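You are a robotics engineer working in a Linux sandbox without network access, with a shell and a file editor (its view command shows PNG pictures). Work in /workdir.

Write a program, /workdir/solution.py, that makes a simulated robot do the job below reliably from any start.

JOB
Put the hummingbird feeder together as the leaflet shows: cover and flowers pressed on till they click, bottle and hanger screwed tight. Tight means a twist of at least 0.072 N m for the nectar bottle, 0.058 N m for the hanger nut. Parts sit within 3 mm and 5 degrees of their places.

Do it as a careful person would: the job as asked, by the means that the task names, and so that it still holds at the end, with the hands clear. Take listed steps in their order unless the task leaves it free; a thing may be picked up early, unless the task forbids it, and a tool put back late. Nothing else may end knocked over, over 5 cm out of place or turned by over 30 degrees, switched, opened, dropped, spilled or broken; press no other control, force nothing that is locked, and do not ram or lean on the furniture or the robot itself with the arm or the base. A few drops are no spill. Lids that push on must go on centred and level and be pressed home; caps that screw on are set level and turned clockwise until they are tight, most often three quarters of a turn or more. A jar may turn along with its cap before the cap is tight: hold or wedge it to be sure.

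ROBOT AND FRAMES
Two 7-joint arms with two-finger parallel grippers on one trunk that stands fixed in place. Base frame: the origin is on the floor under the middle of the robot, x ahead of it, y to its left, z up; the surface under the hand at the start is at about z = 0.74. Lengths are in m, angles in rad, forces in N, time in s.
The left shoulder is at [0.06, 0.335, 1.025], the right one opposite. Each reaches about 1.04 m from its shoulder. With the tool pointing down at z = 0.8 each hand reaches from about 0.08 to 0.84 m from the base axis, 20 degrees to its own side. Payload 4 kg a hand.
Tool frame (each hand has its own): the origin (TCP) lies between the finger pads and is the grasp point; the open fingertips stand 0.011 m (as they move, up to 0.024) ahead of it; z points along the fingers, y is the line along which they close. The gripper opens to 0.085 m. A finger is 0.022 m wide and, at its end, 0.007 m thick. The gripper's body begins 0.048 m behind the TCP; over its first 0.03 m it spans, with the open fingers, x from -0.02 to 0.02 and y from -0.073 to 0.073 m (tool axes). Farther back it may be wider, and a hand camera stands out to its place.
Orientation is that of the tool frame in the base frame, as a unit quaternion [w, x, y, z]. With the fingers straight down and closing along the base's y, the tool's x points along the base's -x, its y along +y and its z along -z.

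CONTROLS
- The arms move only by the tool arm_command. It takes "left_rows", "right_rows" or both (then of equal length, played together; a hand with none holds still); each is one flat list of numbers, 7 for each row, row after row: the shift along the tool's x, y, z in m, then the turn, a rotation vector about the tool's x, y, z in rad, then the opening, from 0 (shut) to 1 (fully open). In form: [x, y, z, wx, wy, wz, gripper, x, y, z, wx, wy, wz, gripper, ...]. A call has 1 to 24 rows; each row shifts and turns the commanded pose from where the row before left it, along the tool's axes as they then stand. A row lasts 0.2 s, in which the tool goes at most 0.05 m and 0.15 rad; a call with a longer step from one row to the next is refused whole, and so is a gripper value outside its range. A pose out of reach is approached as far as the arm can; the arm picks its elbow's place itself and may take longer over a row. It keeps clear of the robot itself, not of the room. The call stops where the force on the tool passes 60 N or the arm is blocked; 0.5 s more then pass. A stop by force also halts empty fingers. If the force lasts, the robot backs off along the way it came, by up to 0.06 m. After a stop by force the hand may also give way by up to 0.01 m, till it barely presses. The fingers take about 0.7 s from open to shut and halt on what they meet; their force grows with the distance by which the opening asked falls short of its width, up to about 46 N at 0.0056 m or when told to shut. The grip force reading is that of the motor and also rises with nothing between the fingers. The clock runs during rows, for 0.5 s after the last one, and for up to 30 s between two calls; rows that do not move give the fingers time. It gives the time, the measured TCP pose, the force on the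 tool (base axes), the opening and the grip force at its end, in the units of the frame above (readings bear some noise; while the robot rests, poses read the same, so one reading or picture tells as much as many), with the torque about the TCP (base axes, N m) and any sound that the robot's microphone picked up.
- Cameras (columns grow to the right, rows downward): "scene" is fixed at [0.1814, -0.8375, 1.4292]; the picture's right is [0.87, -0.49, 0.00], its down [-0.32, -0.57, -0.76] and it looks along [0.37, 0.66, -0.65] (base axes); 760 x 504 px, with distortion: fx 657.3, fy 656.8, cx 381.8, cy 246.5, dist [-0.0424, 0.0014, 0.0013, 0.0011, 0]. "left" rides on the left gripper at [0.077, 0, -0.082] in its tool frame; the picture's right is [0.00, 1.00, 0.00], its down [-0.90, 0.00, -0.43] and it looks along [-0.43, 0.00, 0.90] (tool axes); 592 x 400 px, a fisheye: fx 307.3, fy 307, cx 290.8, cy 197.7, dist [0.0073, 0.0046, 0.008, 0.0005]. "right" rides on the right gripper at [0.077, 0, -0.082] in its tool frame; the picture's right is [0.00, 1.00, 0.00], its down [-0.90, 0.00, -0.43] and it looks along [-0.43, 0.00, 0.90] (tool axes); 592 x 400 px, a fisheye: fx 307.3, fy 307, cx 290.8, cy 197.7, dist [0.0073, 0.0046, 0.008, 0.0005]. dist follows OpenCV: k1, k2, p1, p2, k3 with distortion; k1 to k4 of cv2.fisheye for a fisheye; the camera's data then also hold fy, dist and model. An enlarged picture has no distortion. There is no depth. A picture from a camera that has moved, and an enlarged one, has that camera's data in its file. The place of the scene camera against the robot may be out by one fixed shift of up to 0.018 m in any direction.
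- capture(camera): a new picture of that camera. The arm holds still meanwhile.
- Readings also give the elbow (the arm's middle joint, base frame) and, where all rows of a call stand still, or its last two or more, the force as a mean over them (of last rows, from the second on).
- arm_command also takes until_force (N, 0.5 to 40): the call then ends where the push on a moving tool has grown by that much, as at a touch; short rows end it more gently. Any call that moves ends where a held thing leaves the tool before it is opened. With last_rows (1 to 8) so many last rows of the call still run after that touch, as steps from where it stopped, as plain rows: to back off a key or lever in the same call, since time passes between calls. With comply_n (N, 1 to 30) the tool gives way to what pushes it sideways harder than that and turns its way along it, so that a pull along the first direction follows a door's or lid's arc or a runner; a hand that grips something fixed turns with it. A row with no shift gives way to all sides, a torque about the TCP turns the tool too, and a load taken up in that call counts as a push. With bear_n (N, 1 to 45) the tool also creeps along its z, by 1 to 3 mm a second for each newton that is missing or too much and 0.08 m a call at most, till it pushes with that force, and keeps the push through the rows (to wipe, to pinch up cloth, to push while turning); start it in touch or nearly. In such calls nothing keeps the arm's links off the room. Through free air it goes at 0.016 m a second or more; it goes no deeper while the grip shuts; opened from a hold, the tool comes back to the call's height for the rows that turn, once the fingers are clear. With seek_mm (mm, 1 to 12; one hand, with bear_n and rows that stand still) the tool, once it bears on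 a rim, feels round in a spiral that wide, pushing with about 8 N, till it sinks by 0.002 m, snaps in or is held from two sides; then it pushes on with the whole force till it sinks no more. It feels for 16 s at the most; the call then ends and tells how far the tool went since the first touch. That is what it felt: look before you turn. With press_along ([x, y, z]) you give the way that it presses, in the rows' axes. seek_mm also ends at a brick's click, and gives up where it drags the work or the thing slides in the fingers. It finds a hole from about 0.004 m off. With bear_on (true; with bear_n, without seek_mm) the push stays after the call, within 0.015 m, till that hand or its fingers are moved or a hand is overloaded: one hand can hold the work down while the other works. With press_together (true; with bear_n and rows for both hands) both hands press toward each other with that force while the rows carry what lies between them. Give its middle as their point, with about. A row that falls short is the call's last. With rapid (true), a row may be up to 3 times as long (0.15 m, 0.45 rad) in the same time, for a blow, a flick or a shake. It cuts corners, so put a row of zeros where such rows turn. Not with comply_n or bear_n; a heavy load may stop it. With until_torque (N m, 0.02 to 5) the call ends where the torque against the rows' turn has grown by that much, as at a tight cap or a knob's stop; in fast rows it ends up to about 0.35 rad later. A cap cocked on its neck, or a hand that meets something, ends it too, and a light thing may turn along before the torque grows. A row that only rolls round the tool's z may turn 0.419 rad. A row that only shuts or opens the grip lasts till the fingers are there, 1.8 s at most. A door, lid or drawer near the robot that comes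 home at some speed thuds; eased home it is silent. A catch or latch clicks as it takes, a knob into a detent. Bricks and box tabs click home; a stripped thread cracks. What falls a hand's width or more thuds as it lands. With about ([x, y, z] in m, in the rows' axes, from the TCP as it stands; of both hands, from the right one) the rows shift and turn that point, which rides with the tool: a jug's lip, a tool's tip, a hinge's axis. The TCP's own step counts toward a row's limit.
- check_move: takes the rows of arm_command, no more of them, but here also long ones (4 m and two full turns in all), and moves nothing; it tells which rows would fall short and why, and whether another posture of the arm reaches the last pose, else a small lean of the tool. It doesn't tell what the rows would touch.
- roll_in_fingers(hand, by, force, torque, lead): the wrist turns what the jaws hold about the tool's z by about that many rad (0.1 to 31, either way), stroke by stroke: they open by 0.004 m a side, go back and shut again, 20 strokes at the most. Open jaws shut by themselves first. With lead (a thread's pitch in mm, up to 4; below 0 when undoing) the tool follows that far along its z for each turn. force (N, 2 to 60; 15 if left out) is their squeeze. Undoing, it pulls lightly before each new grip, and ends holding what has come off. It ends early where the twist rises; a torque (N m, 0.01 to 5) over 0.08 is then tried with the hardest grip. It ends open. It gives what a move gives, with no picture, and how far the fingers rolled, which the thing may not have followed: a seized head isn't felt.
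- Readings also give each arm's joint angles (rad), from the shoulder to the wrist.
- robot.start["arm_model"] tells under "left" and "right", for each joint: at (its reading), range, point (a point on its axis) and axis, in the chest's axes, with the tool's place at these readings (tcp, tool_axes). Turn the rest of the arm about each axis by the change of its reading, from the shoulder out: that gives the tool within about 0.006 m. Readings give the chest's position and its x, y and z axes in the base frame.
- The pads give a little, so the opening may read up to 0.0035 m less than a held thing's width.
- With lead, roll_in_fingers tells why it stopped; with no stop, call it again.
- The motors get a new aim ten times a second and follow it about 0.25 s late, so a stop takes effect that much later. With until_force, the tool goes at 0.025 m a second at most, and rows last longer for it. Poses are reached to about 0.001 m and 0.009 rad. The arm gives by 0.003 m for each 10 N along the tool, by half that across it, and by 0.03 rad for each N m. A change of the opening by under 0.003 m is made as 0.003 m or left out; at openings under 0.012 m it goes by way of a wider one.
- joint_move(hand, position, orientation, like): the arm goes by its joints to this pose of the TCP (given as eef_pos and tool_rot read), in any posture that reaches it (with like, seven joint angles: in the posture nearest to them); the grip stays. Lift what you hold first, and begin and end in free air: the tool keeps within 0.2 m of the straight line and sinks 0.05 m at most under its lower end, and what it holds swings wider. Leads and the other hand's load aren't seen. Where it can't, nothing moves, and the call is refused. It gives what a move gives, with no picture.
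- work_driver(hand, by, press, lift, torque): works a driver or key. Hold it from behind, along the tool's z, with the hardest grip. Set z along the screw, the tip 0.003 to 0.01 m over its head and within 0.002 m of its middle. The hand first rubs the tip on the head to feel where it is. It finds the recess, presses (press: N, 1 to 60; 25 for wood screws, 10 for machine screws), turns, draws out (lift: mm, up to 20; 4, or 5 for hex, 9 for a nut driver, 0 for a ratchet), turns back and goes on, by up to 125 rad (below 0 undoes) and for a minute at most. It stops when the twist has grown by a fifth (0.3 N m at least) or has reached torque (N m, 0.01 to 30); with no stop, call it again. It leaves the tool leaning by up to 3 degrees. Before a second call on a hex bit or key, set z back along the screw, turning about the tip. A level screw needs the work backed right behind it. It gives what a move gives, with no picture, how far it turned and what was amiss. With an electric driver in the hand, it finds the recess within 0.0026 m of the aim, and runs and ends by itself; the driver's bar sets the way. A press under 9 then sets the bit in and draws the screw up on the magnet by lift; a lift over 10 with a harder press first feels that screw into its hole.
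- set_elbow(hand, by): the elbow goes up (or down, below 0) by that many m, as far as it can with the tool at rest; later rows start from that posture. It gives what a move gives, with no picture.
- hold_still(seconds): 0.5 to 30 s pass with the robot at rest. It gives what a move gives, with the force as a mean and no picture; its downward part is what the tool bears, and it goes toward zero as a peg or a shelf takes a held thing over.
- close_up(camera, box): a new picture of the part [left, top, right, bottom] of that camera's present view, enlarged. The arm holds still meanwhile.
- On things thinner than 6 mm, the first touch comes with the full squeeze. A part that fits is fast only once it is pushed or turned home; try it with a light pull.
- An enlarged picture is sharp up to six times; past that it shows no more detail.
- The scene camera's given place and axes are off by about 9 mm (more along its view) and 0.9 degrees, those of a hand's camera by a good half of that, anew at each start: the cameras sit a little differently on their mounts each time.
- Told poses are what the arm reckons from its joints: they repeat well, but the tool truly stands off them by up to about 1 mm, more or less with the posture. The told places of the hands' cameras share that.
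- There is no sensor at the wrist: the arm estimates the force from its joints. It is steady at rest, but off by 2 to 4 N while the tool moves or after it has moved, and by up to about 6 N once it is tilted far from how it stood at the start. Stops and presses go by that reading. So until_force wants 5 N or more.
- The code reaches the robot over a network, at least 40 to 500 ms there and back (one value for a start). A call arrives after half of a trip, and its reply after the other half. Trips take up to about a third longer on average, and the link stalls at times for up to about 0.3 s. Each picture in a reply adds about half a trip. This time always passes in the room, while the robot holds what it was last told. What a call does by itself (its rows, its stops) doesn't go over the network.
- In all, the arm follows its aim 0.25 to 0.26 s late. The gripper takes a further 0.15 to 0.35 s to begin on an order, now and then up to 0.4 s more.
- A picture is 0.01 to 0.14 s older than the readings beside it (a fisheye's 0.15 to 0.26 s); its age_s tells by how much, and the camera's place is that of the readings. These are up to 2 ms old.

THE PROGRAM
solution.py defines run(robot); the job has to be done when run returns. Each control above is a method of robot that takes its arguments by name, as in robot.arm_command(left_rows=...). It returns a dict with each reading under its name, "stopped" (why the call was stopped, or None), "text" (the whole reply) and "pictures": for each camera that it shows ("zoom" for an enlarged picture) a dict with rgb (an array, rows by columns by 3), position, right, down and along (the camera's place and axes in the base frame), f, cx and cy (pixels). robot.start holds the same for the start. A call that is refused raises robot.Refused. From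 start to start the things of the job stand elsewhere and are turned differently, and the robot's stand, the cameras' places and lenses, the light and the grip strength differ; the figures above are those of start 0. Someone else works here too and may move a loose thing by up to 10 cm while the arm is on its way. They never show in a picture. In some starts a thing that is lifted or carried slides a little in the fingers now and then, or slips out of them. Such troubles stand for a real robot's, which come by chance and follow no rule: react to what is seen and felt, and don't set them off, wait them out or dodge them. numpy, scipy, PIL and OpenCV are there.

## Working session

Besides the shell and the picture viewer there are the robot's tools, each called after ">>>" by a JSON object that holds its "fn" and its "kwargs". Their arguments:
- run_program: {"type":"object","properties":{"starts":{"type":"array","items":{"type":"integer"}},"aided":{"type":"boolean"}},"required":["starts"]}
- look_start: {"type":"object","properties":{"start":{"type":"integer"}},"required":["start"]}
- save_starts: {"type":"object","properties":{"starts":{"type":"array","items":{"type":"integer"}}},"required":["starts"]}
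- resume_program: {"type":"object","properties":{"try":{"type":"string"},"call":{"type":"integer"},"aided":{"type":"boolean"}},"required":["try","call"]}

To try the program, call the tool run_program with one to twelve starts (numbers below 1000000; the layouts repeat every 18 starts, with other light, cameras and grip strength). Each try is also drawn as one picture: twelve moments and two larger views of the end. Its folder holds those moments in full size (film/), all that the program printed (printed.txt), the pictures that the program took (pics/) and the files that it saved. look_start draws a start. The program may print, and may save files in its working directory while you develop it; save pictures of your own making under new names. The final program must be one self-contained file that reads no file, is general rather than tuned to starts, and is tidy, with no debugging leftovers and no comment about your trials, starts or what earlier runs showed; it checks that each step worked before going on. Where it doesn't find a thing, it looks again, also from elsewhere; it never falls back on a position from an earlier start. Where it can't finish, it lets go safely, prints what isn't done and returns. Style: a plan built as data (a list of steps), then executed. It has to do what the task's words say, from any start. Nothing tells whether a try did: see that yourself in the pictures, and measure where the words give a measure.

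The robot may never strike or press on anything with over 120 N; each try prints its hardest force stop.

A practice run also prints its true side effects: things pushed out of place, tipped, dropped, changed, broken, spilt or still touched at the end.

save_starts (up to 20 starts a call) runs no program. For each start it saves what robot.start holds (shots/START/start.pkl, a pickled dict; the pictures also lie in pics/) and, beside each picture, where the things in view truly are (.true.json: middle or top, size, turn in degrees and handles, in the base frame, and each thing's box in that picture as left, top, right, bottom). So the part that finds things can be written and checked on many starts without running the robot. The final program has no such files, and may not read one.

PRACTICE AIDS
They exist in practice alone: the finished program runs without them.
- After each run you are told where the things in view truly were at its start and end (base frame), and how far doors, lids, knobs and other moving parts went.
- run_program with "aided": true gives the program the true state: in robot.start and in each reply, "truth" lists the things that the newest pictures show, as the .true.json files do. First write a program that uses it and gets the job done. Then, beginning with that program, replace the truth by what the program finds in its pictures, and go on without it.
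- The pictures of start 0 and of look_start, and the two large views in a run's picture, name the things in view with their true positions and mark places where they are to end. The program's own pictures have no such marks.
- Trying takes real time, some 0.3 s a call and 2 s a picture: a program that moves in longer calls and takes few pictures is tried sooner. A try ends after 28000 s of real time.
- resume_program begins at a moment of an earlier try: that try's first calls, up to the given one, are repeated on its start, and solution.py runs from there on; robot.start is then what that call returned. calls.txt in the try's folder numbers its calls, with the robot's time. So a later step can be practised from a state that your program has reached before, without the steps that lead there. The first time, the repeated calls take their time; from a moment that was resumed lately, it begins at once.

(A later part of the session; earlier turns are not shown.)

```bash
cd /workdir/dev; cat src/b_vision.py
```

```text
# ------------------------------------------------------------------------------- pictures

CAMERA = pose((0.077, 0, -0.0813), turn([0, -25.5 * DEG, 0]) @ turn(90 * DEG * UP))


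class Eye:
    """A hand camera: its lens, its error on the mount and the colour it gives the table."""

    def __init__(self, picture):
        self.lens = picture
        self.mount = np.eye(4)
        self.calibrated = False
        self.wood = None


def project(lens, camera, points):
    local = (points - camera[:3, 3]) @ camera[:3, :3]
    centre = np.array([lens["cx"], lens["cy"]])
    if lens.get("model") != "fisheye":
        return local[..., :2] / np.maximum(local[..., 2:], 0.003) * lens["f"] + centre
    radius = np.maximum(norm(local[..., :2], axis=-1, keepdims=True), 1e-9)
    slant = np.arctan2(radius, local[..., 2:])
    bent = slant * np.polyval([*lens["dist"][::-1], 1], np.minimum(slant, 1.3) ** 2)
    return local[..., :2] / radius * bent * [lens["f"], lens["fy"]] + centre


def chroma(rgb):
    """Redness and blueness against green, which do not depend on the brightness."""
    logs = np.log(rgb + 8.0)
    return logs[..., 0] - logs[..., 1], logs[..., 2] - logs[..., 1]


def has_colour(rgb, colour, wood):
    red, blue = chroma(rgb)
    red, blue = red - wood[0], blue - wood[1]
    if colour == "red":
        return (red + 1.5 * np.maximum(blue, 0) > 0.43) & (red > 0.17) & (blue > -0.35)
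    if colour == "green":
        return (red + 0.7 * np.minimum(blue, 0) < -0.27) & (red < -0.07) & (blue < 0.14)
    if colour == "yellow":
        return (blue < -0.38) & (red > -0.2) & (red < np.maximum(0.5, -blue))
    lit = rgb[..., 1] > 0.45 * wood[2]
    if colour == "white":
        return (blue - red > 0.19) & (red > -0.3) & lit
    if colour == "glass":
        return (blue - red > 0.2) & (red < -0.1) & lit
    if colour == "brown":
        return (red > 0.13) & (red < 0.6) & (blue > -0.55) & (rgb[..., 1] < 0.62 * wood[2])
    return (abs(red) < 0.22) & (blue > -0.3) & (blue - red < 0.19) & (rgb[..., 1] > 0.3 * wood[2])


class View:
    """A picture from a hand camera, with the hand and its load that stand in front of it."""

    def __init__(self, picture, eye, opening):
        self.picture, self.eye = picture, eye
        self.rgb = cv2.GaussianBlur(picture["rgb"].astype(np.float32), (0, 0), 0.7)
        self.told = pose(picture["position"],
                         np.array([picture["right"], picture["down"], picture["along"]]).T)
        self.tool = self.told @ inv(CAMERA)
        self.screens = [Body("hand", self.tool,
                             [p for p in hand_shape(opening) if p.tag != "rear"])]

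    @property
    def camera(self):
        return self.told @ self.eye.mount

    def project(self, points):
        return project(self.picture, self.camera, points)

    def sample(self, pixels):
        pixels = pixels.astype(np.float32)
        return cv2.remap(self.rgb, pixels[..., 0], pixels[..., 1], cv2.INTER_LINEAR,
                         borderMode=cv2.BORDER_CONSTANT)

    def pixels_per_metre(self, point):
        return self.picture["f"] / ((point - self.camera[:3, 3]) @ self.camera[:3, 2])

    def level_shift(self, point, pixels):
        """The level shift of a point that moves it by so many pixels in an enlarged picture."""
        lens, camera = self.picture, self.camera
        seen = (self.project(point) + pixels - [lens["cx"], lens["cy"]]) / lens["f"]
        ray = camera[:3, :3] @ [*seen, 1]
        return camera[:3, 3] + ray * (point[2] - camera[2, 3]) / ray[2] - point


Painted = namedtuple("Painted", "piece points pixels hull")


def paint(view, bodies, scale=1.0):
    """Paints the bodies' pieces from far to near. Each pixel tells its piece, or -1."""
    height, width = np.round(np.array(view.rgb.shape[:2]) * scale).astype(int)
    canvas = np.full((height, width), -1, np.int16)
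    painted = []
    for body in bodies:
        points = body.points()
        pixels = np.clip(view.project(points), -4000, 4000)
        starts = np.cumsum([0] + [len(p.points) for p in body.pieces])
        facing = np.sign(body.axis @ (view.camera[:3, 3] - body.middle()))
        for index in np.argsort([facing * p.level for p in body.pieces], kind="stable"):
            span = slice(starts[index], starts[index + 1])
            hull = cv2.convexHull(pixels[span].astype(np.float32), returnPoints=False)[:, 0]
            corners = ((pixels[span][hull] + 0.5) * scale - 0.5) * 16
            cv2.fillConvexPoly(canvas, np.round(corners).astype(np.int32), len(painted), shift=4)
            painted.append(Painted(body.pieces[index], points[span], pixels[span], hull))
    return canvas, painted


def outline(view, body, tags):
    """Points on the body's visible colour borders, with their normals in the picture."""
    end_on = abs(np.cos(angle(body.axis, view.camera[:3, 3] - body.middle()))) > 0.7
    canvas, painted = paint(view, [body] + view.screens)
    colours = np.array([p.piece.colour for p in painted] + [""])
    edges = [(np.full(len(p.hull), number), p.points[p.hull], np.roll(p.points[p.hull], -1, 0),
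              p.pixels[p.hull], np.roll(p.pixels[p.hull], -1, 0))
             for number, p in enumerate(painted[:len(body.pieces)])
             if (tags is None or p.piece.tag in tags) and not (end_on and p.piece.tag in FAINT)]
    owner, begin, end, first, last = (np.concatenate(column) for column in zip(*edges))
    length = np.maximum(norm(last - first, axis=1), 1e-6)
    run = np.concatenate([[0], np.cumsum(length)])
    marks = np.arange(2, run[-1], 4.0)
    edge = np.searchsorted(run, marks) - 1
    share = ((marks - run[edge]) / length[edge])[:, None]
    points = begin[edge] + share * (end - begin)[edge]
    pixels = first[edge] + share * (last - first)[edge]
    normals = ((last - first) / length[:, None])[edge, ::-1] * [1, -1]
    keep = np.all((pixels > 5) & (pixels < np.array(canvas.shape[::-1]) - 6), axis=1)
    owner, points, pixels, normals = owner[edge][keep], points[keep], pixels[keep], normals[keep]
    inner, outer = (canvas[tuple(np.round(pixels + step * normals).astype(int).T[::-1])]
                    for step in (-2.5, 2.5))
    keep = (colours[inner] == colours[owner]) & (colours[outer] != colours[owner]) & (outer < owner)
    return points[keep], normals[keep], colours[owner[keep]]


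def find_edges(view, pixels, normals, colours, reach):
    """How far along each normal the border of that colour lies, and whether there is one."""
    steps = np.arange(-reach - 3, reach + 3.01, 0.5)
    profiles = view.sample(pixels[:, None] + normals[:, None] * steps[None, :, None])
    slope = norm(gaussian_filter1d(profiles, 1.4, axis=1, order=1), axis=2)
    inner, outer = profiles[:, :-12], profiles[:, 12:]
    border = np.zeros(inner.shape[:2], bool)
    for colour in set(colours):
        rows = colours == colour
        if colour == "dark":
            darker = inner[rows, :, 0] < 0.62 * outer[rows, :, 0]
            for round_it in ("red", "yellow"):
                border[rows] |= has_colour(outer[rows], round_it, view.eye.wood) & (
                    darker | ~has_colour(inner[rows], round_it, view.eye.wood))
        else:
            border[rows] = (has_colour(inner[rows], colour, view.eye.wood)
                            & ~has_colour(outer[rows], colour, view.eye.wood))
    strength = slope[:, 6:-6] * border * np.exp(-0.5 * (steps[6:-6] / reach) ** 2)
    best = np.argmax(strength, axis=1) + 6
    before, peak, after = (slope[np.arange(len(best)), best + k] for k in (-1, 0, 1))
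    fine = 0.25 * (before - after) / np.minimum(before - 2 * peak + after, -1e-6)
    return steps[best] + np.clip(fine, -0.5, 0.5), border.any(axis=1)


# A body laid over a picture, with the lengths of its outline that lie on an edge and off one.
Match = namedtuple("Match", "body found missed")


def trusted(match, share=0.6, length=15 * MM):
    return match.found > length and match.found > share * (match.found + match.missed)


def align(views, body, slack, pivot=None, tags=None, reaches=(5, 2.5, 1.2, 0.8), mount_slack=None):
    """Moves the body till its outline lies on the edges in the pictures.

    slack tells how far it may shift (mm) and turn (degrees) along the axes of the pivot pose.
    With mount_slack the camera's error on its mount is solved for as well.
    """
    eye = views[0].eye
    pivot = pose(body.middle()) if pivot is None else pivot
    units = np.array([MM] * 3 + [DEG] * 3)
    spread = np.concatenate([np.multiply(part, units) for part in (slack, mount_slack) if part])
    first_mount = eye.mount

    def motion(x):
        return pivot @ pose(x[:3], turn(x[3:6])) @ inv(pivot)

    def mount(x):
        return first_mount @ pose(x[6:9], turn(x[9:])) if mount_slack else first_mount

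    def misfit(x, sightings):
        move, error = motion(x), mount(x)
        return np.concatenate([
            np.sum((project(view.picture, view.told @ error, apply(move, points)) - edges)
                   * normals, axis=1) / scale
            for view, points, normals, edges, scale in sightings])

    x = np.zeros(len(spread))
    for reach in reaches:
        eye.mount, move, sightings, spacings, total = mount(x), motion(x), [], [], 0.0
        for view in views:
            now = body.at(move @ body.place)
            scale = view.pixels_per_metre(now.middle())
            points, normals, colours = outline(view, now, tags)
            if len(points) == 0:
                continue
            pixels = view.project(points)
            offsets, seen = find_edges(view, pixels, normals, colours, max(3, reach * MM * scale))
            sightings.append((view, apply(inv(move), points[seen]), normals[seen],
                              (pixels + offsets[:, None] * normals)[seen], scale))
            spacings += [4 / scale] * int(seen.sum())
            total += 4 / scale * len(points)
        if len(spacings) < 6:
            eye.mount = first_mount
            return Match(body, 0.0, max(total, MM))
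        softness = max(0.25, reach / 4) * MM
        shares = np.array(spacings) / max(4 * MM, total / (16 * len(views)))
        for _ in range(5):
            residual = misfit(x, sightings)
            slopes = np.stack([misfit(x + 0.01 * step, sightings) - residual
                               for step in np.diag(spread)], axis=1) / 0.01
            weights = shares / (softness ** 2 + residual ** 2)
            x = x - spread * np.linalg.solve(
                slopes.T @ (weights[:, None] * slopes) + np.eye(len(x)),
                slopes.T @ (weights * residual) + x / spread)
    eye.mount = mount(x)
    found = float(np.sum(np.array(spacings)[abs(misfit(x, sightings)) < 0.75 * MM]))
    return Match(body.at(motion(x) @ body.place), found, total - found)


def follow(view, body, slack, pivot):
    """Aligns a body, but keeps its height along the pivot's z unless its size speaks against it."""
    match = align([view], body, slack, pivot, reaches=(9, 5, 2.5, 1.2, 0.8))
    slide = (match.body.position - body.position) @ pivot[:3, 2]
    if abs(slide) < max(MM, 30 * MM ** 2 / body.radius):
        match = align([view], body, (*slack[:2], 0.1, *slack[3:]), pivot, reaches=(9, 5, 2.5, 1.2, 0.8))
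    return match


def overlaps(view, guesses, reach, known=()):
    """Slides each guess over the table to where its colours fit; gives (score, body) pairs."""
    scale = 0.25
    small = cv2.resize(view.rgb, None, fx=scale, fy=scale, interpolation=cv2.INTER_AREA)
    hidden = paint(view, [*known, *view.screens], scale)[0] >= 0
    margin = int(np.ceil(reach * view.pixels_per_metre(guesses[0].middle()) * scale))
    masks = {}
    results = []
    for guess in guesses:
        canvas, painted = paint(view, [guess], scale)
        colours = np.array([p.piece.colour for p in painted] + [""])
        scores, total = 0.0, 0
        for colour in set(colours) - {"", "dark"}:
            inside = (colours == colour)[canvas].astype(np.uint8)
            band = cv2.dilate(inside, np.ones((3, 3)), iterations=4) - inside
            if not (inside.any() and band.any()):
                continue
            if colour not in masks:
                mask = np.where(hidden, 0.4, has_colour(small, colour, view.eye.wood))
                masks[colour] = np.pad(mask.astype(np.float32), margin, constant_values=0.4)
            weights = inside / inside.sum() - band / band.sum()
            scores = scores + inside.sum() * cv2.matchTemplate(
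                masks[colour], weights.astype(np.float32), cv2.TM_CCORR)
            total += inside.sum()
        _, score, _, where = cv2.minMaxLoc(scores / total) if total else (0, 0, 0, (0, 0))
        shift = view.level_shift(guess.middle(), (np.array(where) - margin) / scale)
        results.append((score, guess.at(shifted(guess.place, shift))))
    return results


def best_first(scored):
    return sorted(scored, key=lambda entry: -entry[0])


def best_spin(view, body, reach):
    """The body slid and turned about its own axis to where its colours fit best."""
    period = PERIODS.get(body.kind, 1) if body.pieces is SHAPES[body.kind] else 360
    return best_first(overlaps(view, [body.spun(by * DEG) for by in range(0, period, 6)],
                               reach))[0][1]


def best_match(matches, share=0.6):
    """The body of the trusted match that explains most, an upright one in case of doubt."""
    good = [(match.found - 2 * match.missed + 0.02 * (match.body.tilt < 0.1), match.body)
            for match in matches if trusted(match, share)]
    return best_first(good)[0][1] if good else None


def resting(kind, spot, support=TABLE):
    """The ways in which a part can rest with its main colour at a spot."""
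    guesses = []
    for tilt in RESTS.get(kind, (0,)):
        period = PERIODS.get(kind, 1) if tilt in (0, 180) else 360
        for yaw in np.arange(0, period, 5 if period == 60 else 12):
            body = Body(kind, pose(axes=turn(yaw * DEG * UP) @ turn([tilt * DEG, 0, 0])))
            shift = [*(spot - body.middle(COLOURS[kind]))[:2], support - body.bottom]
            guesses.append(body.at(shifted(body.place, shift)))
    return guesses


def settle(view, body):
    """Lays a resting body exactly over the picture."""
    lying = 5 * DEG < body.tilt < 175 * DEG
    height, lean = (2, 10) if lying and body.kind == "flower" else (0.2, 0.5 if lying else 0.05)
    if not view.eye.calibrated:
        height = 5
    plain = not lying and body.kind not in PERIODS and len(body.pieces) == len(SHAPES[body.kind])
    return align([view], body, (8, 8, height, lean, lean, 0.01 if plain else 10))


def shortlist(scored, count, apart):
    """The best guesses, leaving out those that are much like a better one."""
    chosen = []
    for _, body in best_first(scored):
        if len(chosen) < count and all(body.kind != other.kind or angle(body.axis, other.axis) > apart
                                       for other in chosen):
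            chosen.append(body)
    return chosen


def respun(view, body):
    return body.at(pose(body.position, best_spin(view, body, 0.002).place[:3, :3]))


def candidates(view, guesses, reach):
    """The likely ones among the guesses, each laid exactly over the picture."""
    scored, matches = overlaps(view, guesses, reach), []
    least = max(0.25, best_first(scored)[0][0] - 0.25)
    for body in shortlist([entry for entry in scored if entry[0] > least], 10, 30 * DEG):
        matches.append(settle(view, body))
        if body.kind == "flower" and not trusted(matches[-1], 0.9):
            matches[-1] = settle(view, respun(view, matches[-1].body))
        if trusted(matches[-1], 0.9):
            break
    return matches


def attitudes(kind):
    """A part in all the attitudes in which it may have fallen."""
    wide = kind in ("ring", "cover", "guard")
    step = 8 if wide or kind == "bottle" else 20
    return [Body(kind, pose(axes=turn(tilt * heading(yaw)))).spun(spin * DEG)
            for tilt in np.arange(0, 45 if wide else 181, step) * DEG
            for yaw in np.linspace(0, 2 * np.pi, 1 + int(360 / step * np.sin(tilt)), False)
            for spin in ((0, 45, 90, 135) if kind == "nut" else (0,))]


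def crossing(views, points):
    """The point nearest to the lines of sight to these points, and how far they miss it."""
    rays = [point - view.camera[:3, 3] for view, point in zip(views, points)]
    across = [np.eye(3) - np.outer(ray, ray) / (ray @ ray) for ray in rays]
    centre = np.linalg.solve(sum(across) + 1e-3 * np.eye(3),
                             sum(a @ p for a, p in zip(across, points)) + 1e-3 * points[0])
    return centre, norm(across[0] @ (points[0] - centre))


def recognise_astray(views, kind, spot, reach, known, hints):
    """A part in any attitude and at any height, from two pictures; None if it is not there."""
    guesses = attitudes(kind)
    for sample, span in ((guesses[::3], reach), (guesses, 0.015)):
        sample, scored = [guess.centred(spot) for guess in sample], []
        for pair in zip(*(overlaps(view, sample, span, known) for view in views)):
            centre, miss = crossing(views, [body.middle() for _, body in pair])
            body = pair[0][1].centred(centre)
            sunk = max(0, TABLE - body.bottom - 0.01)
            scored.append((pair[0][0] + pair[1][0] - (miss + sunk) / 0.03, body))
        spot = best_first(scored)[0][1].middle()
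    matches = []
    for body in [*shortlist(scored, 8, (25 if kind == "flower" else 12) * DEG), *hints]:
        body = respun(views[0], align(views, body, (6, 6, 6, 10, 10, 10), reaches=(9, 5)).body)
        match = align(views, body, (6, 6, 6, 10, 10, 10), reaches=(6, 3, 2, 1.2, 0.8))
        if match.body.bottom > TABLE - 3 * MM:
            matches.append(match)
    return best_match(matches, 0.55)


CELL = 2 * MM
GRID = np.stack(np.meshgrid(np.arange(0.24, 1.0, CELL), np.arange(-0.66, 0.66, CELL),
                            TABLE + 0.01, indexing="ij"), axis=-1)[:, :, 0]


class TableMap:
    """A whole picture of a hand camera, spread out on the table."""

    def __init__(self, view):
        self.view = view
        self.pixels = view.project(GRID).astype(np.float32)
        self.rgb = view.sample(self.pixels)
        self.hidden = self.covered(view.screens, 8)
        self.hidden[[0, -1]] = self.hidden[:, [0, -1]] = True
        if view.eye.wood is None:
            seen = self.rgb[~self.hidden]
            view.eye.wood = np.median([*chroma(seen), seen[:, 1]], axis=1)

    def covered(self, bodies, margin):
        """The cells that lie behind these bodies or outside the picture."""
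        canvas = (paint(self.view, bodies)[0] >= 0).astype(np.uint8)
        canvas = cv2.dilate(canvas, np.ones((3, 3)), iterations=margin)
        return cv2.remap(canvas, self.pixels, None, cv2.INTER_NEAREST, borderValue=1) > 0

    def patches(self, colour, left_out):
        """The connected patches of a colour as masks, the largest first."""
        mask = has_colour(self.rgb, colour, self.view.eye.wood) & ~left_out
        mask = cv2.morphologyEx(mask.astype(np.uint8), cv2.MORPH_CLOSE, np.ones((3, 3)))
        _, labels, stats, _ = cv2.connectedComponentsWithStats(mask)
        areas = stats[1:, cv2.CC_STAT_AREA] * CELL ** 2
        return [labels == k + 1 for k in np.argsort(-areas) if areas[k] > 120 * MM ** 2]

    def leaflet(self):
        """The leaflet, by the straight near edge of the largest white patch; or None."""
        paper = self.patches("white", self.hidden)
        if not paper or paper[0].sum() * CELL ** 2 < 0.006:
            return None
        across = np.flatnonzero(paper[0].any(axis=0))
        front = GRID[paper[0].argmax(axis=0)[across], across]
        lines = []
        for yaw in np.arange(-20, 21) * DEG:
            depth = front @ heading(yaw)
            close = abs(depth[:, None] - depth) < 4 * MM
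            lines.append((front[close[close.sum(axis=1).argmax()]], yaw))
        foot, yaw = max(lines, key=lambda line: len(line[0]))
        if len(foot) * CELL < 0.12:
            return None
        return Body("leaflet", pose([*foot[0, :2], TABLE], turn(yaw * UP)),
                    leaflet_shape(norm(foot[-1] - foot[0])))
```

```bash
cd /workdir/dev; cat src/c_arm.py
```

```text
# ----------------------------------------------------------------------------------- arms

FULL_OPENING = 0.085
WRIST = 0.3095
HOME_JOINTS = [-0.75, 0.22, -0.68, 1.72, 0.14, 1.25, 1.61]


class Link:
    """The line to the robot. It keeps the newest readings and counts the clicks heard."""

    def __init__(self, robot):
        self.robot, self.readings = robot, robot.start
        self.clicks, self.at_rest = 0, True

    def call(self, control, **arguments):
        try:
            reply = getattr(self.robot, control)(**arguments)
        except self.robot.Refused as refusal:
            raise Setback(f"{control} was refused: {refusal}") from None
        if "left_eef_pos" in reply:
            self.readings, self.at_rest = reply, control == "hold_still"
        heard = str(reply.get("heard"))
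        self.clicks += heard.count("snap") + heard.count("click") - heard.count("pop")
        return reply

    def picture(self, control, **arguments):
        """A picture is older than its pose, so the arms have to come to rest before it."""
        if not self.at_rest:
            self.call("hold_still", seconds=0.7)
        pictures = self.call(control, **arguments)["pictures"]
        return pictures.get("zoom") or pictures[arguments["camera"]]


class Arm:
    """One arm with its gripper, its camera and the load that it holds (in its tool frame)."""

    def __init__(self, link, name):
        self.link, self.name = link, name
        self.side = 1 if name == "left" else -1
        self.shoulder = np.array([0.06, 0.335 * self.side, 1.025])
        self.home = pose((0.38, 0.46 * self.side, 1.06), downward(self.side * 90 * DEG))
        self.eye = Eye(link.readings["pictures"][name])
        self.aim, self.opening = self.tool, FULL_OPENING
        self.load = self.grip = None

    def reading(self, name):
        return np.array(self.link.readings[f"{self.name}_{name}"])

    @property
    def tool(self):
        axes = Rotation.from_quat(np.roll(self.reading("tool_rot"), -1)).as_matrix()
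        return pose(self.reading("eef_pos"), axes)

    @property
    def width(self):
        return float(self.reading("gripper_width"))

    @property
    def held(self):
        """The load in the base frame."""
        return self.load.at(self.tool @ self.load.place)

    def points(self, opening=None):
        """Points on the hand and its load, in the tool frame."""
        parts = [part.points for part in hand_shape(opening or self.width)]
        return np.vstack(parts + ([self.load.points()[::3]] if self.load else []))

    def posture(self, tool):
        """A pose's lean from the vertical, its yaw, and that yaw from the wrist's mid-range."""
        ahead = ahead_of(tool)
        wrist = backed(tool, WRIST)[:3, 3] - self.shoulder
        middle = np.arctan2(wrist[1], wrist[0]) + self.side * 163 * DEG
        twist = wrap(np.arctan2(ahead[1], ahead[0]) - middle)
        return swing(-UP, tool[:3, 2]), middle + twist, twist

    def serves(self, spot, reach=0.655):
        """Whether the hand can work upright over a spot on the table."""
        return norm((spot - self.shoulder)[:2]) < reach and -self.side * spot[1] < 0.16

    def winding(self):
        """The whole turn, if any, by which the wrist is wound past what its pose tells."""
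        by_joint = -self.side * self.reading("joint angles")[6] - self.posture(self.aim)[2]
        return by_joint - wrap(by_joint)

    def strain(self, tool):
        """0 for an easy pose, 1 at the end of the arm's range."""
        reach = norm(backed(tool, WRIST)[:3, 3] - self.shoulder)
        return max(ramp(reach, 0.67, 0.728), ramp(reach, 0.32, 0.26),
                   ramp(abs(self.posture(tool)[2]), 115 * DEG, 168 * DEG),
                   ramp(-self.side * tool[1, 3], 0.08, 0.25))

    def rows(self, poses, pace, turn_pace):
        rows, here = [], self.aim
        for target in poses:
            distance, bend = difference(here, target)
            count = max(1, int(np.ceil(max(distance / pace, bend / turn_pace))))
            step = (target[:3, 3] - here[:3, 3]) / count
            vector = turn_vector(here[:3, :3].T @ target[:3, :3]) / count
            for _ in range(count):
                rows.append([*(step @ here[:3, :3]), *vector, self.opening / FULL_OPENING])
                here = pose(here[:3, 3] + step, here[:3, :3] @ turn(vector))
        return rows

    def send(self, control, rows, **options):
        options[f"{self.name}_rows"] = np.ravel(rows).tolist()
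        return self.link.call(control, **options)

    def can_reach(self, poses):
        rows = self.rows(poses, np.inf, np.inf)
        return "every row is in reach" in self.send("check_move", rows)["text"]

    def move(self, *poses, pace=0.048, **options):
        """Goes through the poses in straight lines. Tells whether it ended at a touch."""
        rows, stop = self.rows(poses, pace, 0.145), None
        while rows and not stop:
            stop, rows = self.send("arm_command", rows[:24], **options)["stopped"], rows[24:]
        distance, bend = difference(self.tool, poses[-1])
        self.aim = self.tool
        if stop and "left the tool" in stop:
            self.load = None
            raise Setback("the part slipped out of the fingers")
        if stop and not ("seek_mm" in options or "as much as was asked" in stop):
            raise Setback(stop)
        if stop or "bear_n" in options:
            return bool(stop)
        if distance > 8 * MM or bend > 4 * DEG:
            raise Setback(f"the {self.name} arm fell short")
        if distance < 1.5 * MM and bend < 1 * DEG:
            self.aim = between(self.tool, poses[-1], 0.5)
        return False

    def centre(self, point):
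        """Corrects the last move till the load, or else the TCP, is right over a point."""
        for _ in range(2):
            error = (point - (self.held.position if self.load else self.tool[:3, 3])) * [1, 1, 0]
            if norm(error) > 0.3 * MM:
                self.move(shifted(self.aim, error))

    def press(self, force, rows=8, **options):
        """Bears straight down with that force."""
        along = (-UP @ self.aim[:3, :3]).tolist()
        self.move(*[self.aim] * rows, bear_n=force, press_along=along, **options)

    def set_opening(self, opening):
        self.opening = opening
        self.move(self.aim)

    def close(self, grip, kind):
        self.set_opening(grip.shut * MM)
        if abs(self.width / MM - grip.width) > min(3.2, 0.7 * grip.width):
            raise Setback(f"the fingers missed the {kind}")

    def swing_home(self):
        """Goes home by the joints, which also brings the arm into its usual posture."""
        quaternion = np.roll(Rotation.from_matrix(self.home[:3, :3]).as_quat(), 1)
        self.link.call("joint_move", hand=self.name, position=self.home[:3, 3].tolist(),
                       orientation=quaternion.tolist(), like=HOME_JOINTS)
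        self.aim = self.tool

    def twist(self):
        """The torque that ebbs away while the hand rests: it has turned at least that hard."""
        first = self.reading("wrist_torque")[2]
        self.link.call("hold_still", seconds=3)
        self.link.call("hold_still", seconds=0.5)
        return first - self.reading("wrist_torque")[2]

    def capture(self):
        return View(self.link.picture("capture", camera=self.name), self.eye, self.width)

    def zoom(self, points, margin):
        """An enlarged picture of these points and a margin round them."""
        camera = self.tool @ CAMERA @ self.eye.mount
        pixels = project(self.eye.lens, camera, points)
        low, high = pixels.min(axis=0), pixels.max(axis=0)
        scale = self.eye.lens["f"] / norm(points.mean(axis=0) - camera[:3, 3])
        half = np.maximum((high - low) / 2 + margin * scale, 50)
        box = np.clip([(low + high) / 2 - half, (low + high) / 2 + half], 0,
                      self.eye.lens["rgb"].shape[1::-1])
        if np.any(box[1] - box[0] < 30):
            raise Setback("the part is out of the camera's view")
        picture = self.link.picture("close_up", camera=self.name, box=box.astype(int).ravel().tolist())
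        return View(picture, self.eye, self.width)


# ----------------------------------------------------------------------------- free space

def nearby(columns, points, margin):
    """The columns that come within a margin of the points' bounding box."""
    low, high = points.min(axis=0) - margin, points.max(axis=0) + margin
    outside = np.maximum(low[:2] - columns[:, :2], columns[:, :2] - high[:2]).max(axis=1)
    return columns[(outside < columns[:, 2]) & (columns[:, 3] > low[2])]


def gaps(points, columns):
    """How far each point is beside each column, and how far over it."""
    beside = np.hypot(points[:, :1] - columns[:, 0], points[:, 1:2] - columns[:, 1])
    return beside - columns[:, 2], points[:, 2:] - columns[:, 3]


def clearance(points, columns, enough=0.04):
    beside, over = gaps(points, nearby(columns, points, enough))
    return np.min(np.maximum(beside, over), initial=enough)


def lift_needed(points, columns):
    beside, over = gaps(points, nearby(columns, points, 0.018))
    return max(0.0, 0.018 - np.min(over[beside < 0.012], initial=points[:, 2].min() - TABLE))


def lifted_path(arm, corners, points, columns):
    """Poses through the corners (position, lean, yaw), raised over what stands in the way.

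    They come with a cost for strain, for length and for carrying a load high or over things.
    """
    states = [corners[0]]
    for first, last in zip(corners, corners[1:]):
        change = last - first
        rows = max(norm(change[:3]) / 0.04, (norm(change[3:6]) + abs(change[6])) / 0.14)
        states += list(np.linspace(first, last, 2 * int(rows) + 3)[1:])
    poses = [pose(state[:3], turn(state[3:6]) @ downward(state[6])) for state in states]
    lifts = np.array([lift_needed(apply(tool, points), columns) for tool in poses])
    levels = np.array([tool[2, 3] for tool in poses])
    needed = maximum_filter1d(np.where(lifts > 0, levels + lifts, 0), 5)
    heights = np.maximum(levels, needed)
    heights = np.minimum(np.maximum.accumulate(heights),
                         np.maximum.accumulate(heights[::-1])[::-1])
    path = [shifted(tool, rise * UP) for tool, rise in zip(poses, heights - levels)][::2]
    cost = max(map(arm.strain, path)) + len(path) / 100
    if not arm.load:
        return path, cost + 4 * (heights - levels).max()
    middles = np.array([apply(tool, arm.load.middle()) for tool in poses])
    under = np.where(gaps(middles, columns)[0] < 0.01, columns[:, 3] - TABLE, 0)
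    return path, cost + 2 * under.max(axis=1, initial=0).sum() + 0.3 * (heights - levels.min()).sum()


def route(arm, goal, columns, opening=None, detours=()):
    """Poses that take the hand and its load to the goal without touching anything."""
    start, end = (np.hstack([tool[:3, 3], *arm.posture(tool)[:2]]) for tool in (arm.aim, goal))
    start[6] += arm.winding()
    points = arm.points(opening and max(opening, arm.width))
    inward = np.array([0.42, 0.15 * arm.side, max(start[2], end[2])])
    ways = [[start, end]] + [[start, np.hstack([spot, start[3:]]), np.hstack([spot, end[3:]]), end]
                             for spot in (start[:3], end[:3], inward)]
    for spot in detours:
        before, after = norm(spot[:2] - start[:2]), norm(end[:2] - spot[:2])
        corner = (start * after + end * before) / (before + after)
        ways.append([start, np.hstack([spot[:2], min(start[2], end[2]), corner[3:]]), end])
    paths = []
    for corners in ways:
        paths.append(lifted_path(arm, corners, points, columns))
        if paths[-1][1] < max(arm.strain(arm.aim), arm.strain(goal)) + (0.2 if arm.load else 0.6):
            break
    path = min(paths, key=lambda entry: entry[1])[0]
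    if path[0][2, 3] > start[2] + MM:
        path.insert(0, path[0])
    if path[-1][2, 3] > end[2] + MM:
        path += [path[-1], goal]
    return path
```

```bash
cd /workdir/dev; cat src/d_bench.py
```

```text
# ------------------------------------------------------------------------------ the bench

YAWS = np.arange(24) * 15 * DEG

# Places from which the left hand surveys the table, as x, y, yaw and tilt; the right hand
# takes their mirror images. Those after the first two serve when a part is still missing.
LOOK_OUTS = [(0.64, 0.27, 5, 18), (0.46, 0.30, 5, 0), (0.50, 0.16, 75, 0), (0.60, 0.36, 150, 0),
             (0.42, 0.10, 170, 0), (0.68, 0.12, 10, 15)]

# Views that calibrate a camera: the wrist's yaw, distance, slant and the aim beside the target.
CALIBRATION_VIEWS = [(-120, 0.32, 40, 0), (-90, 0.2, 25, 0.1), (-40, 0.18, 20, -0.09),
                     (40, 0.34, 3, 0), (80, 0.18, 25, 0.09), (120, 0.2, 28, -0.09)]

# A way to do something: the arm travels to the stage and goes on through the poses.
Option = namedtuple("Option", "cost arm stage poses detail", defaults=[(), None])


def vantage(point, yaw, distance, slant):
    """The tool pose whose camera sees the point from that far and that slant from above."""
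    axes = downward(yaw, max(0.0, slant - 28 * DEG))
    camera = point + distance * (np.cos(slant) * UP - np.sin(slant) * heading(yaw))
    return pose(camera - axes @ CAMERA[:3, 3], axes)


def holding(load, yaw, foot, up=None):
    """The tool pose that stands the load upright (or with its direction up) at that point."""
    axes = downward(yaw)
    axes = turn(swing(axes @ (load.axis if up is None else up), UP)) @ axes
    return pose(foot - axes @ load.position, axes)


def stroke(tool, axis, count):
    """Poses along a clockwise half turn about the vertical through a point."""
    return [turned_about(axis, -by * UP) @ tool for by in np.linspace(0, np.pi, count)]


def grasps(part, grip, tight):
    """The tool poses for a grip on a part, with their costs; in a tight spot shallow ones too."""
    sideways = grip.floor is None
    if sideways:
        slants = range(60, 121, 6) if part.kind == "bottle" else range(78, 121, 6)
    elif part.kind == "flower" and part.tilt > 10 * DEG:
        slants = range(-180, 180, 9)
    else:
        slants = range(-24, 25, 6)
    spins = {"nut": (90, 270) if sideways else (0, 180),
             "ring": [30 + 60 * k + d for k in range(6) for d in (-12, 0, 12)]}
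    for spin, slant in itertools.product(spins.get(part.kind, range(0, 360, 15)), slants):
        frame = part.place @ pose(axes=turn(spin * DEG * UP))
        axes = frame[:3, :3] @ turn([0, slant * DEG, 0]) @ downward(0)
        tilt, askew = angle(axes[:, 2], -UP), abs(slant - 90 * sideways) * DEG
        if tilt > 56 * DEG or abs(axes[2, 1]) > 0.3:
            continue
        past = grip.past
        if not sideways and askew < 25 * DEG:
            past = min(past, (grip.height - grip.floor - 11 * np.sin(askew)) / np.cos(askew))
        for rim, short in itertools.product({grip.rim, -grip.rim}, (0, 2, 4) if tight else (0,)):
            point = apply(frame, np.array([0, rim, grip.height]) * MM)
            tool = backed(pose(point, axes), fingertip(grip.width * MM) + (short - past) * MM)
            yield 2 * askew + 0.5 * tilt + 2 * abs(axes[2, 1]) + 0.2 * short, tool


class Bench:
    """The things on the table as last seen, and the two arms that handle them."""

    def __init__(self, robot):
        self.link = Link(robot)
        self.arms = [Arm(self.link, name) for name in ("left", "right")]
        self.things, self.charts = [], []
        self.area = np.zeros((0, 1, 2), np.float32)

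    def other(self, arm):
        return self.arms[arm is self.arms[0]]

    def all_of(self, kind):
        return [body for body in self.things if body.kind == kind]

    def missing(self, wanted):
        return wanted - Counter(body.kind for body in self.things)

    def inside(self, spot):
        """How far a spot lies inside the area over which things have been seen to stand."""
        return cv2.pointPolygonTest(self.area, tuple(map(float, spot[:2])), True)

    def replace(self, old, new):
        self.things[self.things.index(old)] = new
        return new

    def columns(self, arm=None, without=()):
        """What stands in the way of an arm."""
        bodies = [body for body in self.things if body not in without]
        if arm and self.other(arm).load:
            bodies.append(Body("hand", self.other(arm).tool, hand_shape(self.other(arm).width)))
        return np.vstack([np.zeros((0, 4))] + [body.columns() for body in bodies])

    # Getting about

    def travel(self, arm, goal):
        arm.move(*route(arm, goal, self.columns(arm)))

    def detours(self, arm):
        """Spots over the table by which a load can be taken round the feeder."""
        if not arm.load or arm.grip.rim:
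            return []
        around = [feeder.position + (0.115 + arm.load.radius) * heading(yaw)
                  for feeder in self.all_of("basin") for yaw in YAWS[::2]]
        return [spot for spot in around if self.inside(spot) > 0]

    def park(self, arm):
        if difference(arm.tool, arm.home)[0] > 0.02:
            self.travel(arm, arm.home)

    def approach(self, options, points, without=(), room=0.008, opening=None):
        """Takes the best option that leaves the points room and is in reach, up to its stage."""
        obstacles = {arm: self.columns(arm, without) for arm in self.arms}
        ranked = []
        for option in options:
            arm, poses = option.arm, [option.stage, *option.poses]
            strain = max(map(arm.strain, poses))
            if strain >= 1:
                continue
            clouds = [apply(tool, points) for tool in poses]
            gap = min(clearance(cloud, obstacles[arm]) for cloud in clouds)
            if gap > room / 8 and min(cloud[:, 2].min() for cloud in clouds) > TABLE - MM / 2:
                effort = (0.3 * difference(arm.aim, option.stage)[0]
                          + 0.06 * abs(arm.posture(arm.aim)[1] - arm.posture(option.stage)[1]))
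                ranked.append((option.cost + strain + 2 * ramp(gap, room, 0) + effort, option))
        refused = []
        for _, option in sorted(ranked, key=lambda entry: entry[0]):
            arm, stage = option.arm, option.stage
            if len(refused) > 15 or any(arm is other and difference(stage, tool)[1] < 12 * DEG
                                        for other, tool in refused):
                continue
            path = route(arm, stage, self.columns(arm), opening, self.detours(arm))
            if arm.can_reach([*path[::-1 - len(path) // 14][::-1], *option.poses]):
                if not self.other(arm).load:
                    self.park(self.other(arm))
                arm.opening = opening or arm.opening
                arm.move(*path)
                return option
            refused.append((arm, stage))
        raise NoWay("no free way within reach")

    # Looking

    def survey(self, wanted):
        """Finds the wanted things anew. Gives each with the picture that it was found in."""
        sightings, self.charts = {}, []
        for number, (x, y, yaw, tilt) in enumerate(LOOK_OUTS):
            for arm in self.arms:
                if number < 2 or self.missing(wanted):
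                    if number >= 2:
                        self.park(self.other(arm))
                    arm.opening = FULL_OPENING
                    self.travel(arm, pose((x, y * arm.side, 1.06),
                                          downward(yaw * arm.side * DEG, tilt * DEG)))
                    sightings.update(self.scan(arm, wanted))
        standing = self.columns()[:, None, :2].astype(np.float32)
        if len(standing):
            self.area = cv2.convexHull(np.vstack([self.area, standing]))
        return sightings

    def scan(self, arm, wanted):
        """Looks closely at each patch of colour that no known thing accounts for."""
        chart = TableMap(arm.capture())
        self.charts.append(chart)
        leaflet = chart.leaflet()
        self.things += [leaflet] if leaflet else []
        cut = cv2.dilate(chart.hidden.astype(np.uint8), np.ones((3, 3))) > 0
        for colour in dict.fromkeys(COLOURS.values()):
            tried = chart.hidden | chart.covered(self.all_of("leaflet"), 4)
            while True:
                kinds = [kind for kind in self.missing(wanted) if COLOURS[kind] == colour]
                known = [body for body in self.things if body.kind != "leaflet"
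                         and (colour, body.kind) != ("white", "flower")]
                patches = chart.patches(colour, tried | chart.covered(known, 3))
                if not (kinds and patches):
                    break
                found = None if (patches[0] & cut).any() else self.examine(arm, patches[0], kinds)
                if found:
                    self.things.append(found[0])
                    yield found
                else:
                    tried = tried | patches[0]

    def examine(self, arm, patch, kinds):
        """Which of these parts makes a patch of colour, and the picture that shows it."""
        spot = GRID[patch].mean(axis=0)
        size = norm(GRID[patch] - spot, axis=1).max()
        if size > 3 * max(Body(kind, np.eye(4)).radius for kind in kinds):
            return None
        view = arm.zoom(GRID[patch], 0.1 if "bottle" in kinds and size < 0.06 else 0.03)
        guesses = [guess for kind in kinds for guess in resting(kind, spot)]
        body = best_match(candidates(view, guesses, max(0.03, 0.6 * size)))
        if body is None or self.has_twin(body) or any(
                norm((body.middle() - other.position)[:2]) < 0.6 * other.radius
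                for other in self.all_of("basin") + self.all_of("holder")):
            return None
        return body, view

    def has_twin(self, body):
        return any(norm(body.middle() - twin.middle()) < 0.015 for twin in self.all_of(body.kind))

    def showing(self, colour):
        """What the known things show of a colour."""
        shown = [body.only(lambda p: p.colour in (colour, "glass") or p.tag == "leaflet")
                 for body in self.things]
        return [body for body in shown if body.pieces]

    def leads(self, kind):
        """Spots where the survey saw a part's colour on or among other things, likeliest first."""
        colour, seen = COLOURS[kind], []
        for chart in self.charts:
            for patch in chart.patches(colour, chart.hidden | chart.covered(self.showing(colour), 3)):
                spot = GRID[patch].mean(axis=0)
                size = norm(GRID[patch] - spot, axis=1).max()
                if size < 4 * Body(kind, np.eye(4)).radius and self.inside(spot) > -0.12:
                    seen.append((patch.sum(), spot))
        leads = []
        for _, spot in best_first((sum(area for area, other in seen if norm(other - spot) < 0.03), spot)
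                                  for _, spot in seen):
            if all(norm(spot - other) > 0.05 for other in leads):
                leads.append(spot)
        return leads[:3]

    def look_from(self, point, distances, slants, arms, cost=lambda yaw: 0):
        """Takes a camera to where it sees a point from such a distance and slant."""
        options = [Option(cost(yaw) + rank / 10, arm, vantage(point, yaw, distance, slant * DEG))
                   for rank, (distance, slant) in enumerate(itertools.product(distances, slants))
                   for yaw in YAWS for arm in arms]
        return self.approach(options, arms[0].points(FULL_OPENING), room=0.04,
                             opening=FULL_OPENING).arm

    def search(self, kind, spot, reach, hints=()):
        """Looks from two sides for a part that may lie any way, also on other things."""
        margin = reach + Body(kind, np.eye(4)).size
        spot, distances = spot + 0.01 * UP, (0.2 + margin, 0.28 + margin)
        arm = self.look_from(spot, distances, (22, 12, 32), self.arms)
        views, first = [arm.zoom(spot[None], margin)], ahead_of(arm.tool)
        self.look_from(spot, distances, (22, 12, 32), [arm],
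                       lambda yaw: 2 * max(-0.5, heading(yaw) @ first))
        views.append(arm.zoom(spot[None], margin))
        body = recognise_astray(views, kind, spot, reach, self.showing(COLOURS[kind]), hints)
        if body and not self.has_twin(body):
            self.things.append(body)

    def calibrate(self, arm):
        """Finds how the camera sits on its mount from pictures of a large part from all round."""
        large = [body for body in self.things if body.kind in ("basin", "ring", "cover")]
        if not large:
            raise Setback("none of the large parts is to be seen")
        target = min(large, key=lambda body: norm((body.position - arm.shoulder)[:2])
                     - 0.08 * (body.kind == "basin"))
        level = pose([*target.position[:2], TABLE],
                     turn(swing(target.axis, UP)) @ target.place[:3, :3])
        target, views = self.replace(target, target.at(level)), []
        _, yaw, off_middle = arm.posture(pose(target.position, downward(0)))
        for twist, distance, slant, beside in CALIBRATION_VIEWS:
            options = []
            for turned, more, steeper, share in itertools.product((-20, 0, 20), (0, 0.06),
                                                                  (-15, 0, 15), (1, 0.5, 0)):
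                way = yaw - off_middle + (twist + turned) * arm.side * DEG
                point = target.middle() + share * beside * heading(way + np.pi / 2)
                cost = abs(turned) / 40 + more * 4 + abs(steeper) / 20 + 2 * (1 - share)
                options.append(Option(cost, arm, vantage(point, way, distance + more,
                                                         (slant + steeper) * DEG)))
            self.approach(options, arm.points(), room=0.04)
            views.append(arm.zoom(target.points(), 0.015))
        match = align(views, target, (8, 8, 0.3, 0.1, 0.1, 5 if target.kind in PERIODS else 0.01),
                      reaches=(12, 5, 2.5, 1.2, 0.8), mount_slack=(5, 5, 5, 0.6, 0.6, 0.6))
        if not trusted(match, 0.7):
            arm.eye.mount = np.eye(4)
            raise Setback(f"the {arm.name} camera's pictures do not agree")
        arm.eye.calibrated = True
        self.replace(target, match.body)

    def locate(self, arm, part):
        """Measures a part from just over it."""
        view, matches = arm.zoom(part.points(), 0.02), []
        if part.bottom < TABLE + 3 * MM:
            matches = candidates(view, resting(part.kind, part.middle(COLOURS[part.kind])), 0.02)
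        if not any(trusted(match, 0.8) for match in matches):
            matches.append(follow(view, part, (4, 4, 4, 3, 3, 4), pose(part.middle())))
        seen = best_match(matches, 0.45)
        if seen is None:
            raise Setback(f"the {part.kind} is no longer where it was")
        return self.replace(part, seen)

    # Handling

    def reach_for(self, part, arms, to_screw):
        """Takes one of the arms, which come with a cost each, to just before a grip on the part."""
        grip = grip_for(part)
        for tight in (False, True):
            opening = (grip.opening + grip.width + 2) / 2 * MM if tight else grip.opening * MM
            options = [Option(cost + arms[arm], arm, backed(tool, 0.06),
                              [backed(tool, 0.025), *stroke(tool, part.position, 1 + 4 * to_screw)])
                       for cost, tool in grasps(part, grip, tight) for arm in arms]
            points = np.vstack([piece.points for piece in hand_shape(opening, grip.width * MM)])
            with suppress(NoWay):
                return self.approach(options, points, [part], 0.004 if tight else 0.008, opening)
        raise NoWay(f"no hand can get at the {part.kind}")

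    def pick(self, part, preferred=(), to_screw=False):
        """Closes a free hand on the part, by its side if it is a lying bottle or nut."""
        arms = {arm: 0 if arm in preferred else 1 for arm in self.arms if not arm.load}
        arm = self.reach_for(part, arms, to_screw).arm
        part = self.locate(arm, part)
        grip, grasp = grip_for(part), self.reach_for(part, {arm: 0}, to_screw).poses[1]
        arm.move(grasp, until_force=10)
        if difference(arm.tool, grasp)[0] > 2.5 * MM:
            raise Setback(f"the fingers met something on their way to the {part.kind}")
        arm.close(grip, part.kind)
        self.things.remove(part)
        arm.load, arm.grip = part.at(inv(arm.tool) @ part.place), grip
        if grip.shut:
            arm.load = arm.load.squashed((arm.width + 0.5 * MM) / (2 * part.radius))
        return arm

    def draw_out(self, arm):
        """Slides the load out from under anything that overhangs it."""
        points, columns = arm.held.points() + 3 * MM * UP, self.columns(arm)
        if clearance(points, columns[columns[:, 3] > points[:, 2].max()]) < 1.5 * MM:
            shift = max(map(heading, YAWS), key=lambda way: clearance(points + 0.02 * way, columns))
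            if clearance(points + 0.02 * shift, columns) > 1.5 * MM:
                raised = shifted(arm.aim, 3 * MM * UP)
                arm.move(raised, shifted(raised, 0.02 * shift), pace=0.005)

    def release(self, arm, distance=0.05):
        """Opens the fingers and draws them back. Gives the part as it was held last."""
        part, arm.load = Body(arm.load.kind, arm.held.place), None
        arm.set_opening(arm.grip.opening * MM)
        arm.move(backed(arm.aim, distance))
        return part

    def open_spots(self, without=()):
        """Spots well inside the area that the things span, with the room round each."""
        cells = GRID[::5, ::5].reshape(-1, 3) * [1, 1, 0] + TABLE * UP
        columns = self.columns(without=without)
        return [(cell, gaps(cell[None], columns)[0].min()) for cell in cells
                if self.inside(cell) > 0.045]

    def free_places(self, part, takers):
        """Places near a part where it can lie free and one of these arms gets at it."""
        here, size = part.middle(), part.size
        scored = [(-norm(cell - here) - 3 * max(0, size + 0.05 - room), cell)
                  for cell, room in self.open_spots()
                  if room > size + 0.012 and any(arm.serves(cell, 0.68) for arm in takers)]
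        return [cell for _, cell in best_first(scored)[:160:8]]

    def put_down(self, arm, places):
        """Sets the load on the table, as nearly upright as the hand can."""
        load, points = arm.load, arm.points(arm.grip.opening * MM)
        slant = angle(load.axis, -UP)
        tilt = min(RESTS.get(load.kind, (0,)),
                   key=lambda rest: rest + 999 * (abs(slant - rest * DEG) > 55 * DEG)) * DEG
        up = turn(swing(load.axis, -UP) * tilt / max(slant, 1e-9)) @ load.axis
        options = []
        for (rank, place), yaw in itertools.product(enumerate(places), YAWS):
            tool = holding(load, yaw, place, up)
            set_down = load.at(tool @ load.place)
            lowest = min(set_down.bottom, apply(tool, points)[:, 2].min())
            tool = shifted(tool, [*(place - set_down.middle())[:2], TABLE - lowest])
            options.append(Option(rank / 20, arm, shifted(tool, 0.025 * UP),
                                  [tool, backed(tool, 0.05)]))
        self.approach(options, points, room=0.02)
        return self.lower(arm)

    def lower(self, arm):
        """Lowers the load straight down and lets go of it where it touches."""
        arm.move(shifted(arm.aim, (TABLE - 8 * MM - arm.held.bottom) * UP), until_force=5, pace=0.004)
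        self.things.append(self.release(arm))
        return self.things[-1]

    def hand_over(self, giver, feeder):
        """Holds the load upright over free table for the other hand to take from above."""
        taker, load = self.other(giver), giver.load
        top = TOP_GRIPS[load.kind].height * MM + 0.08
        options = []
        for x, y, height in itertools.product(np.arange(0.38, 0.64, 0.06), np.arange(-0.2, 0.3, 0.1),
                                              (0.87, 0.92, 1.0)):
            foot = np.array([x, y * giver.side, height - giver.grip.height * MM])
            waiting = pose(foot + top * UP, downward(taker.side * 163 * DEG))
            if norm((foot - feeder.position)[:2]) > 0.17 and taker.strain(waiting) < 0.7:
                for yaw in giver.side * np.arange(90, 151, 15) * DEG:
                    tool = holding(load, yaw, foot)
                    options.append(Option(6 * height + taker.strain(waiting), giver, tool,
                                          [backed(tool, 0.1)]))
        self.approach(options, giver.points(FULL_OPENING), room=0.04)
        self.things.append(giver.held)
        self.pick(self.things[-1])
        self.release(giver, 0.1)
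        self.park(giver)
        return taker


def grip_for(part):
    lying = part.tilt > 45 * DEG and part.kind in SIDE_GRIPS
    return (SIDE_GRIPS if lying else TOP_GRIPS)[part.kind]
```

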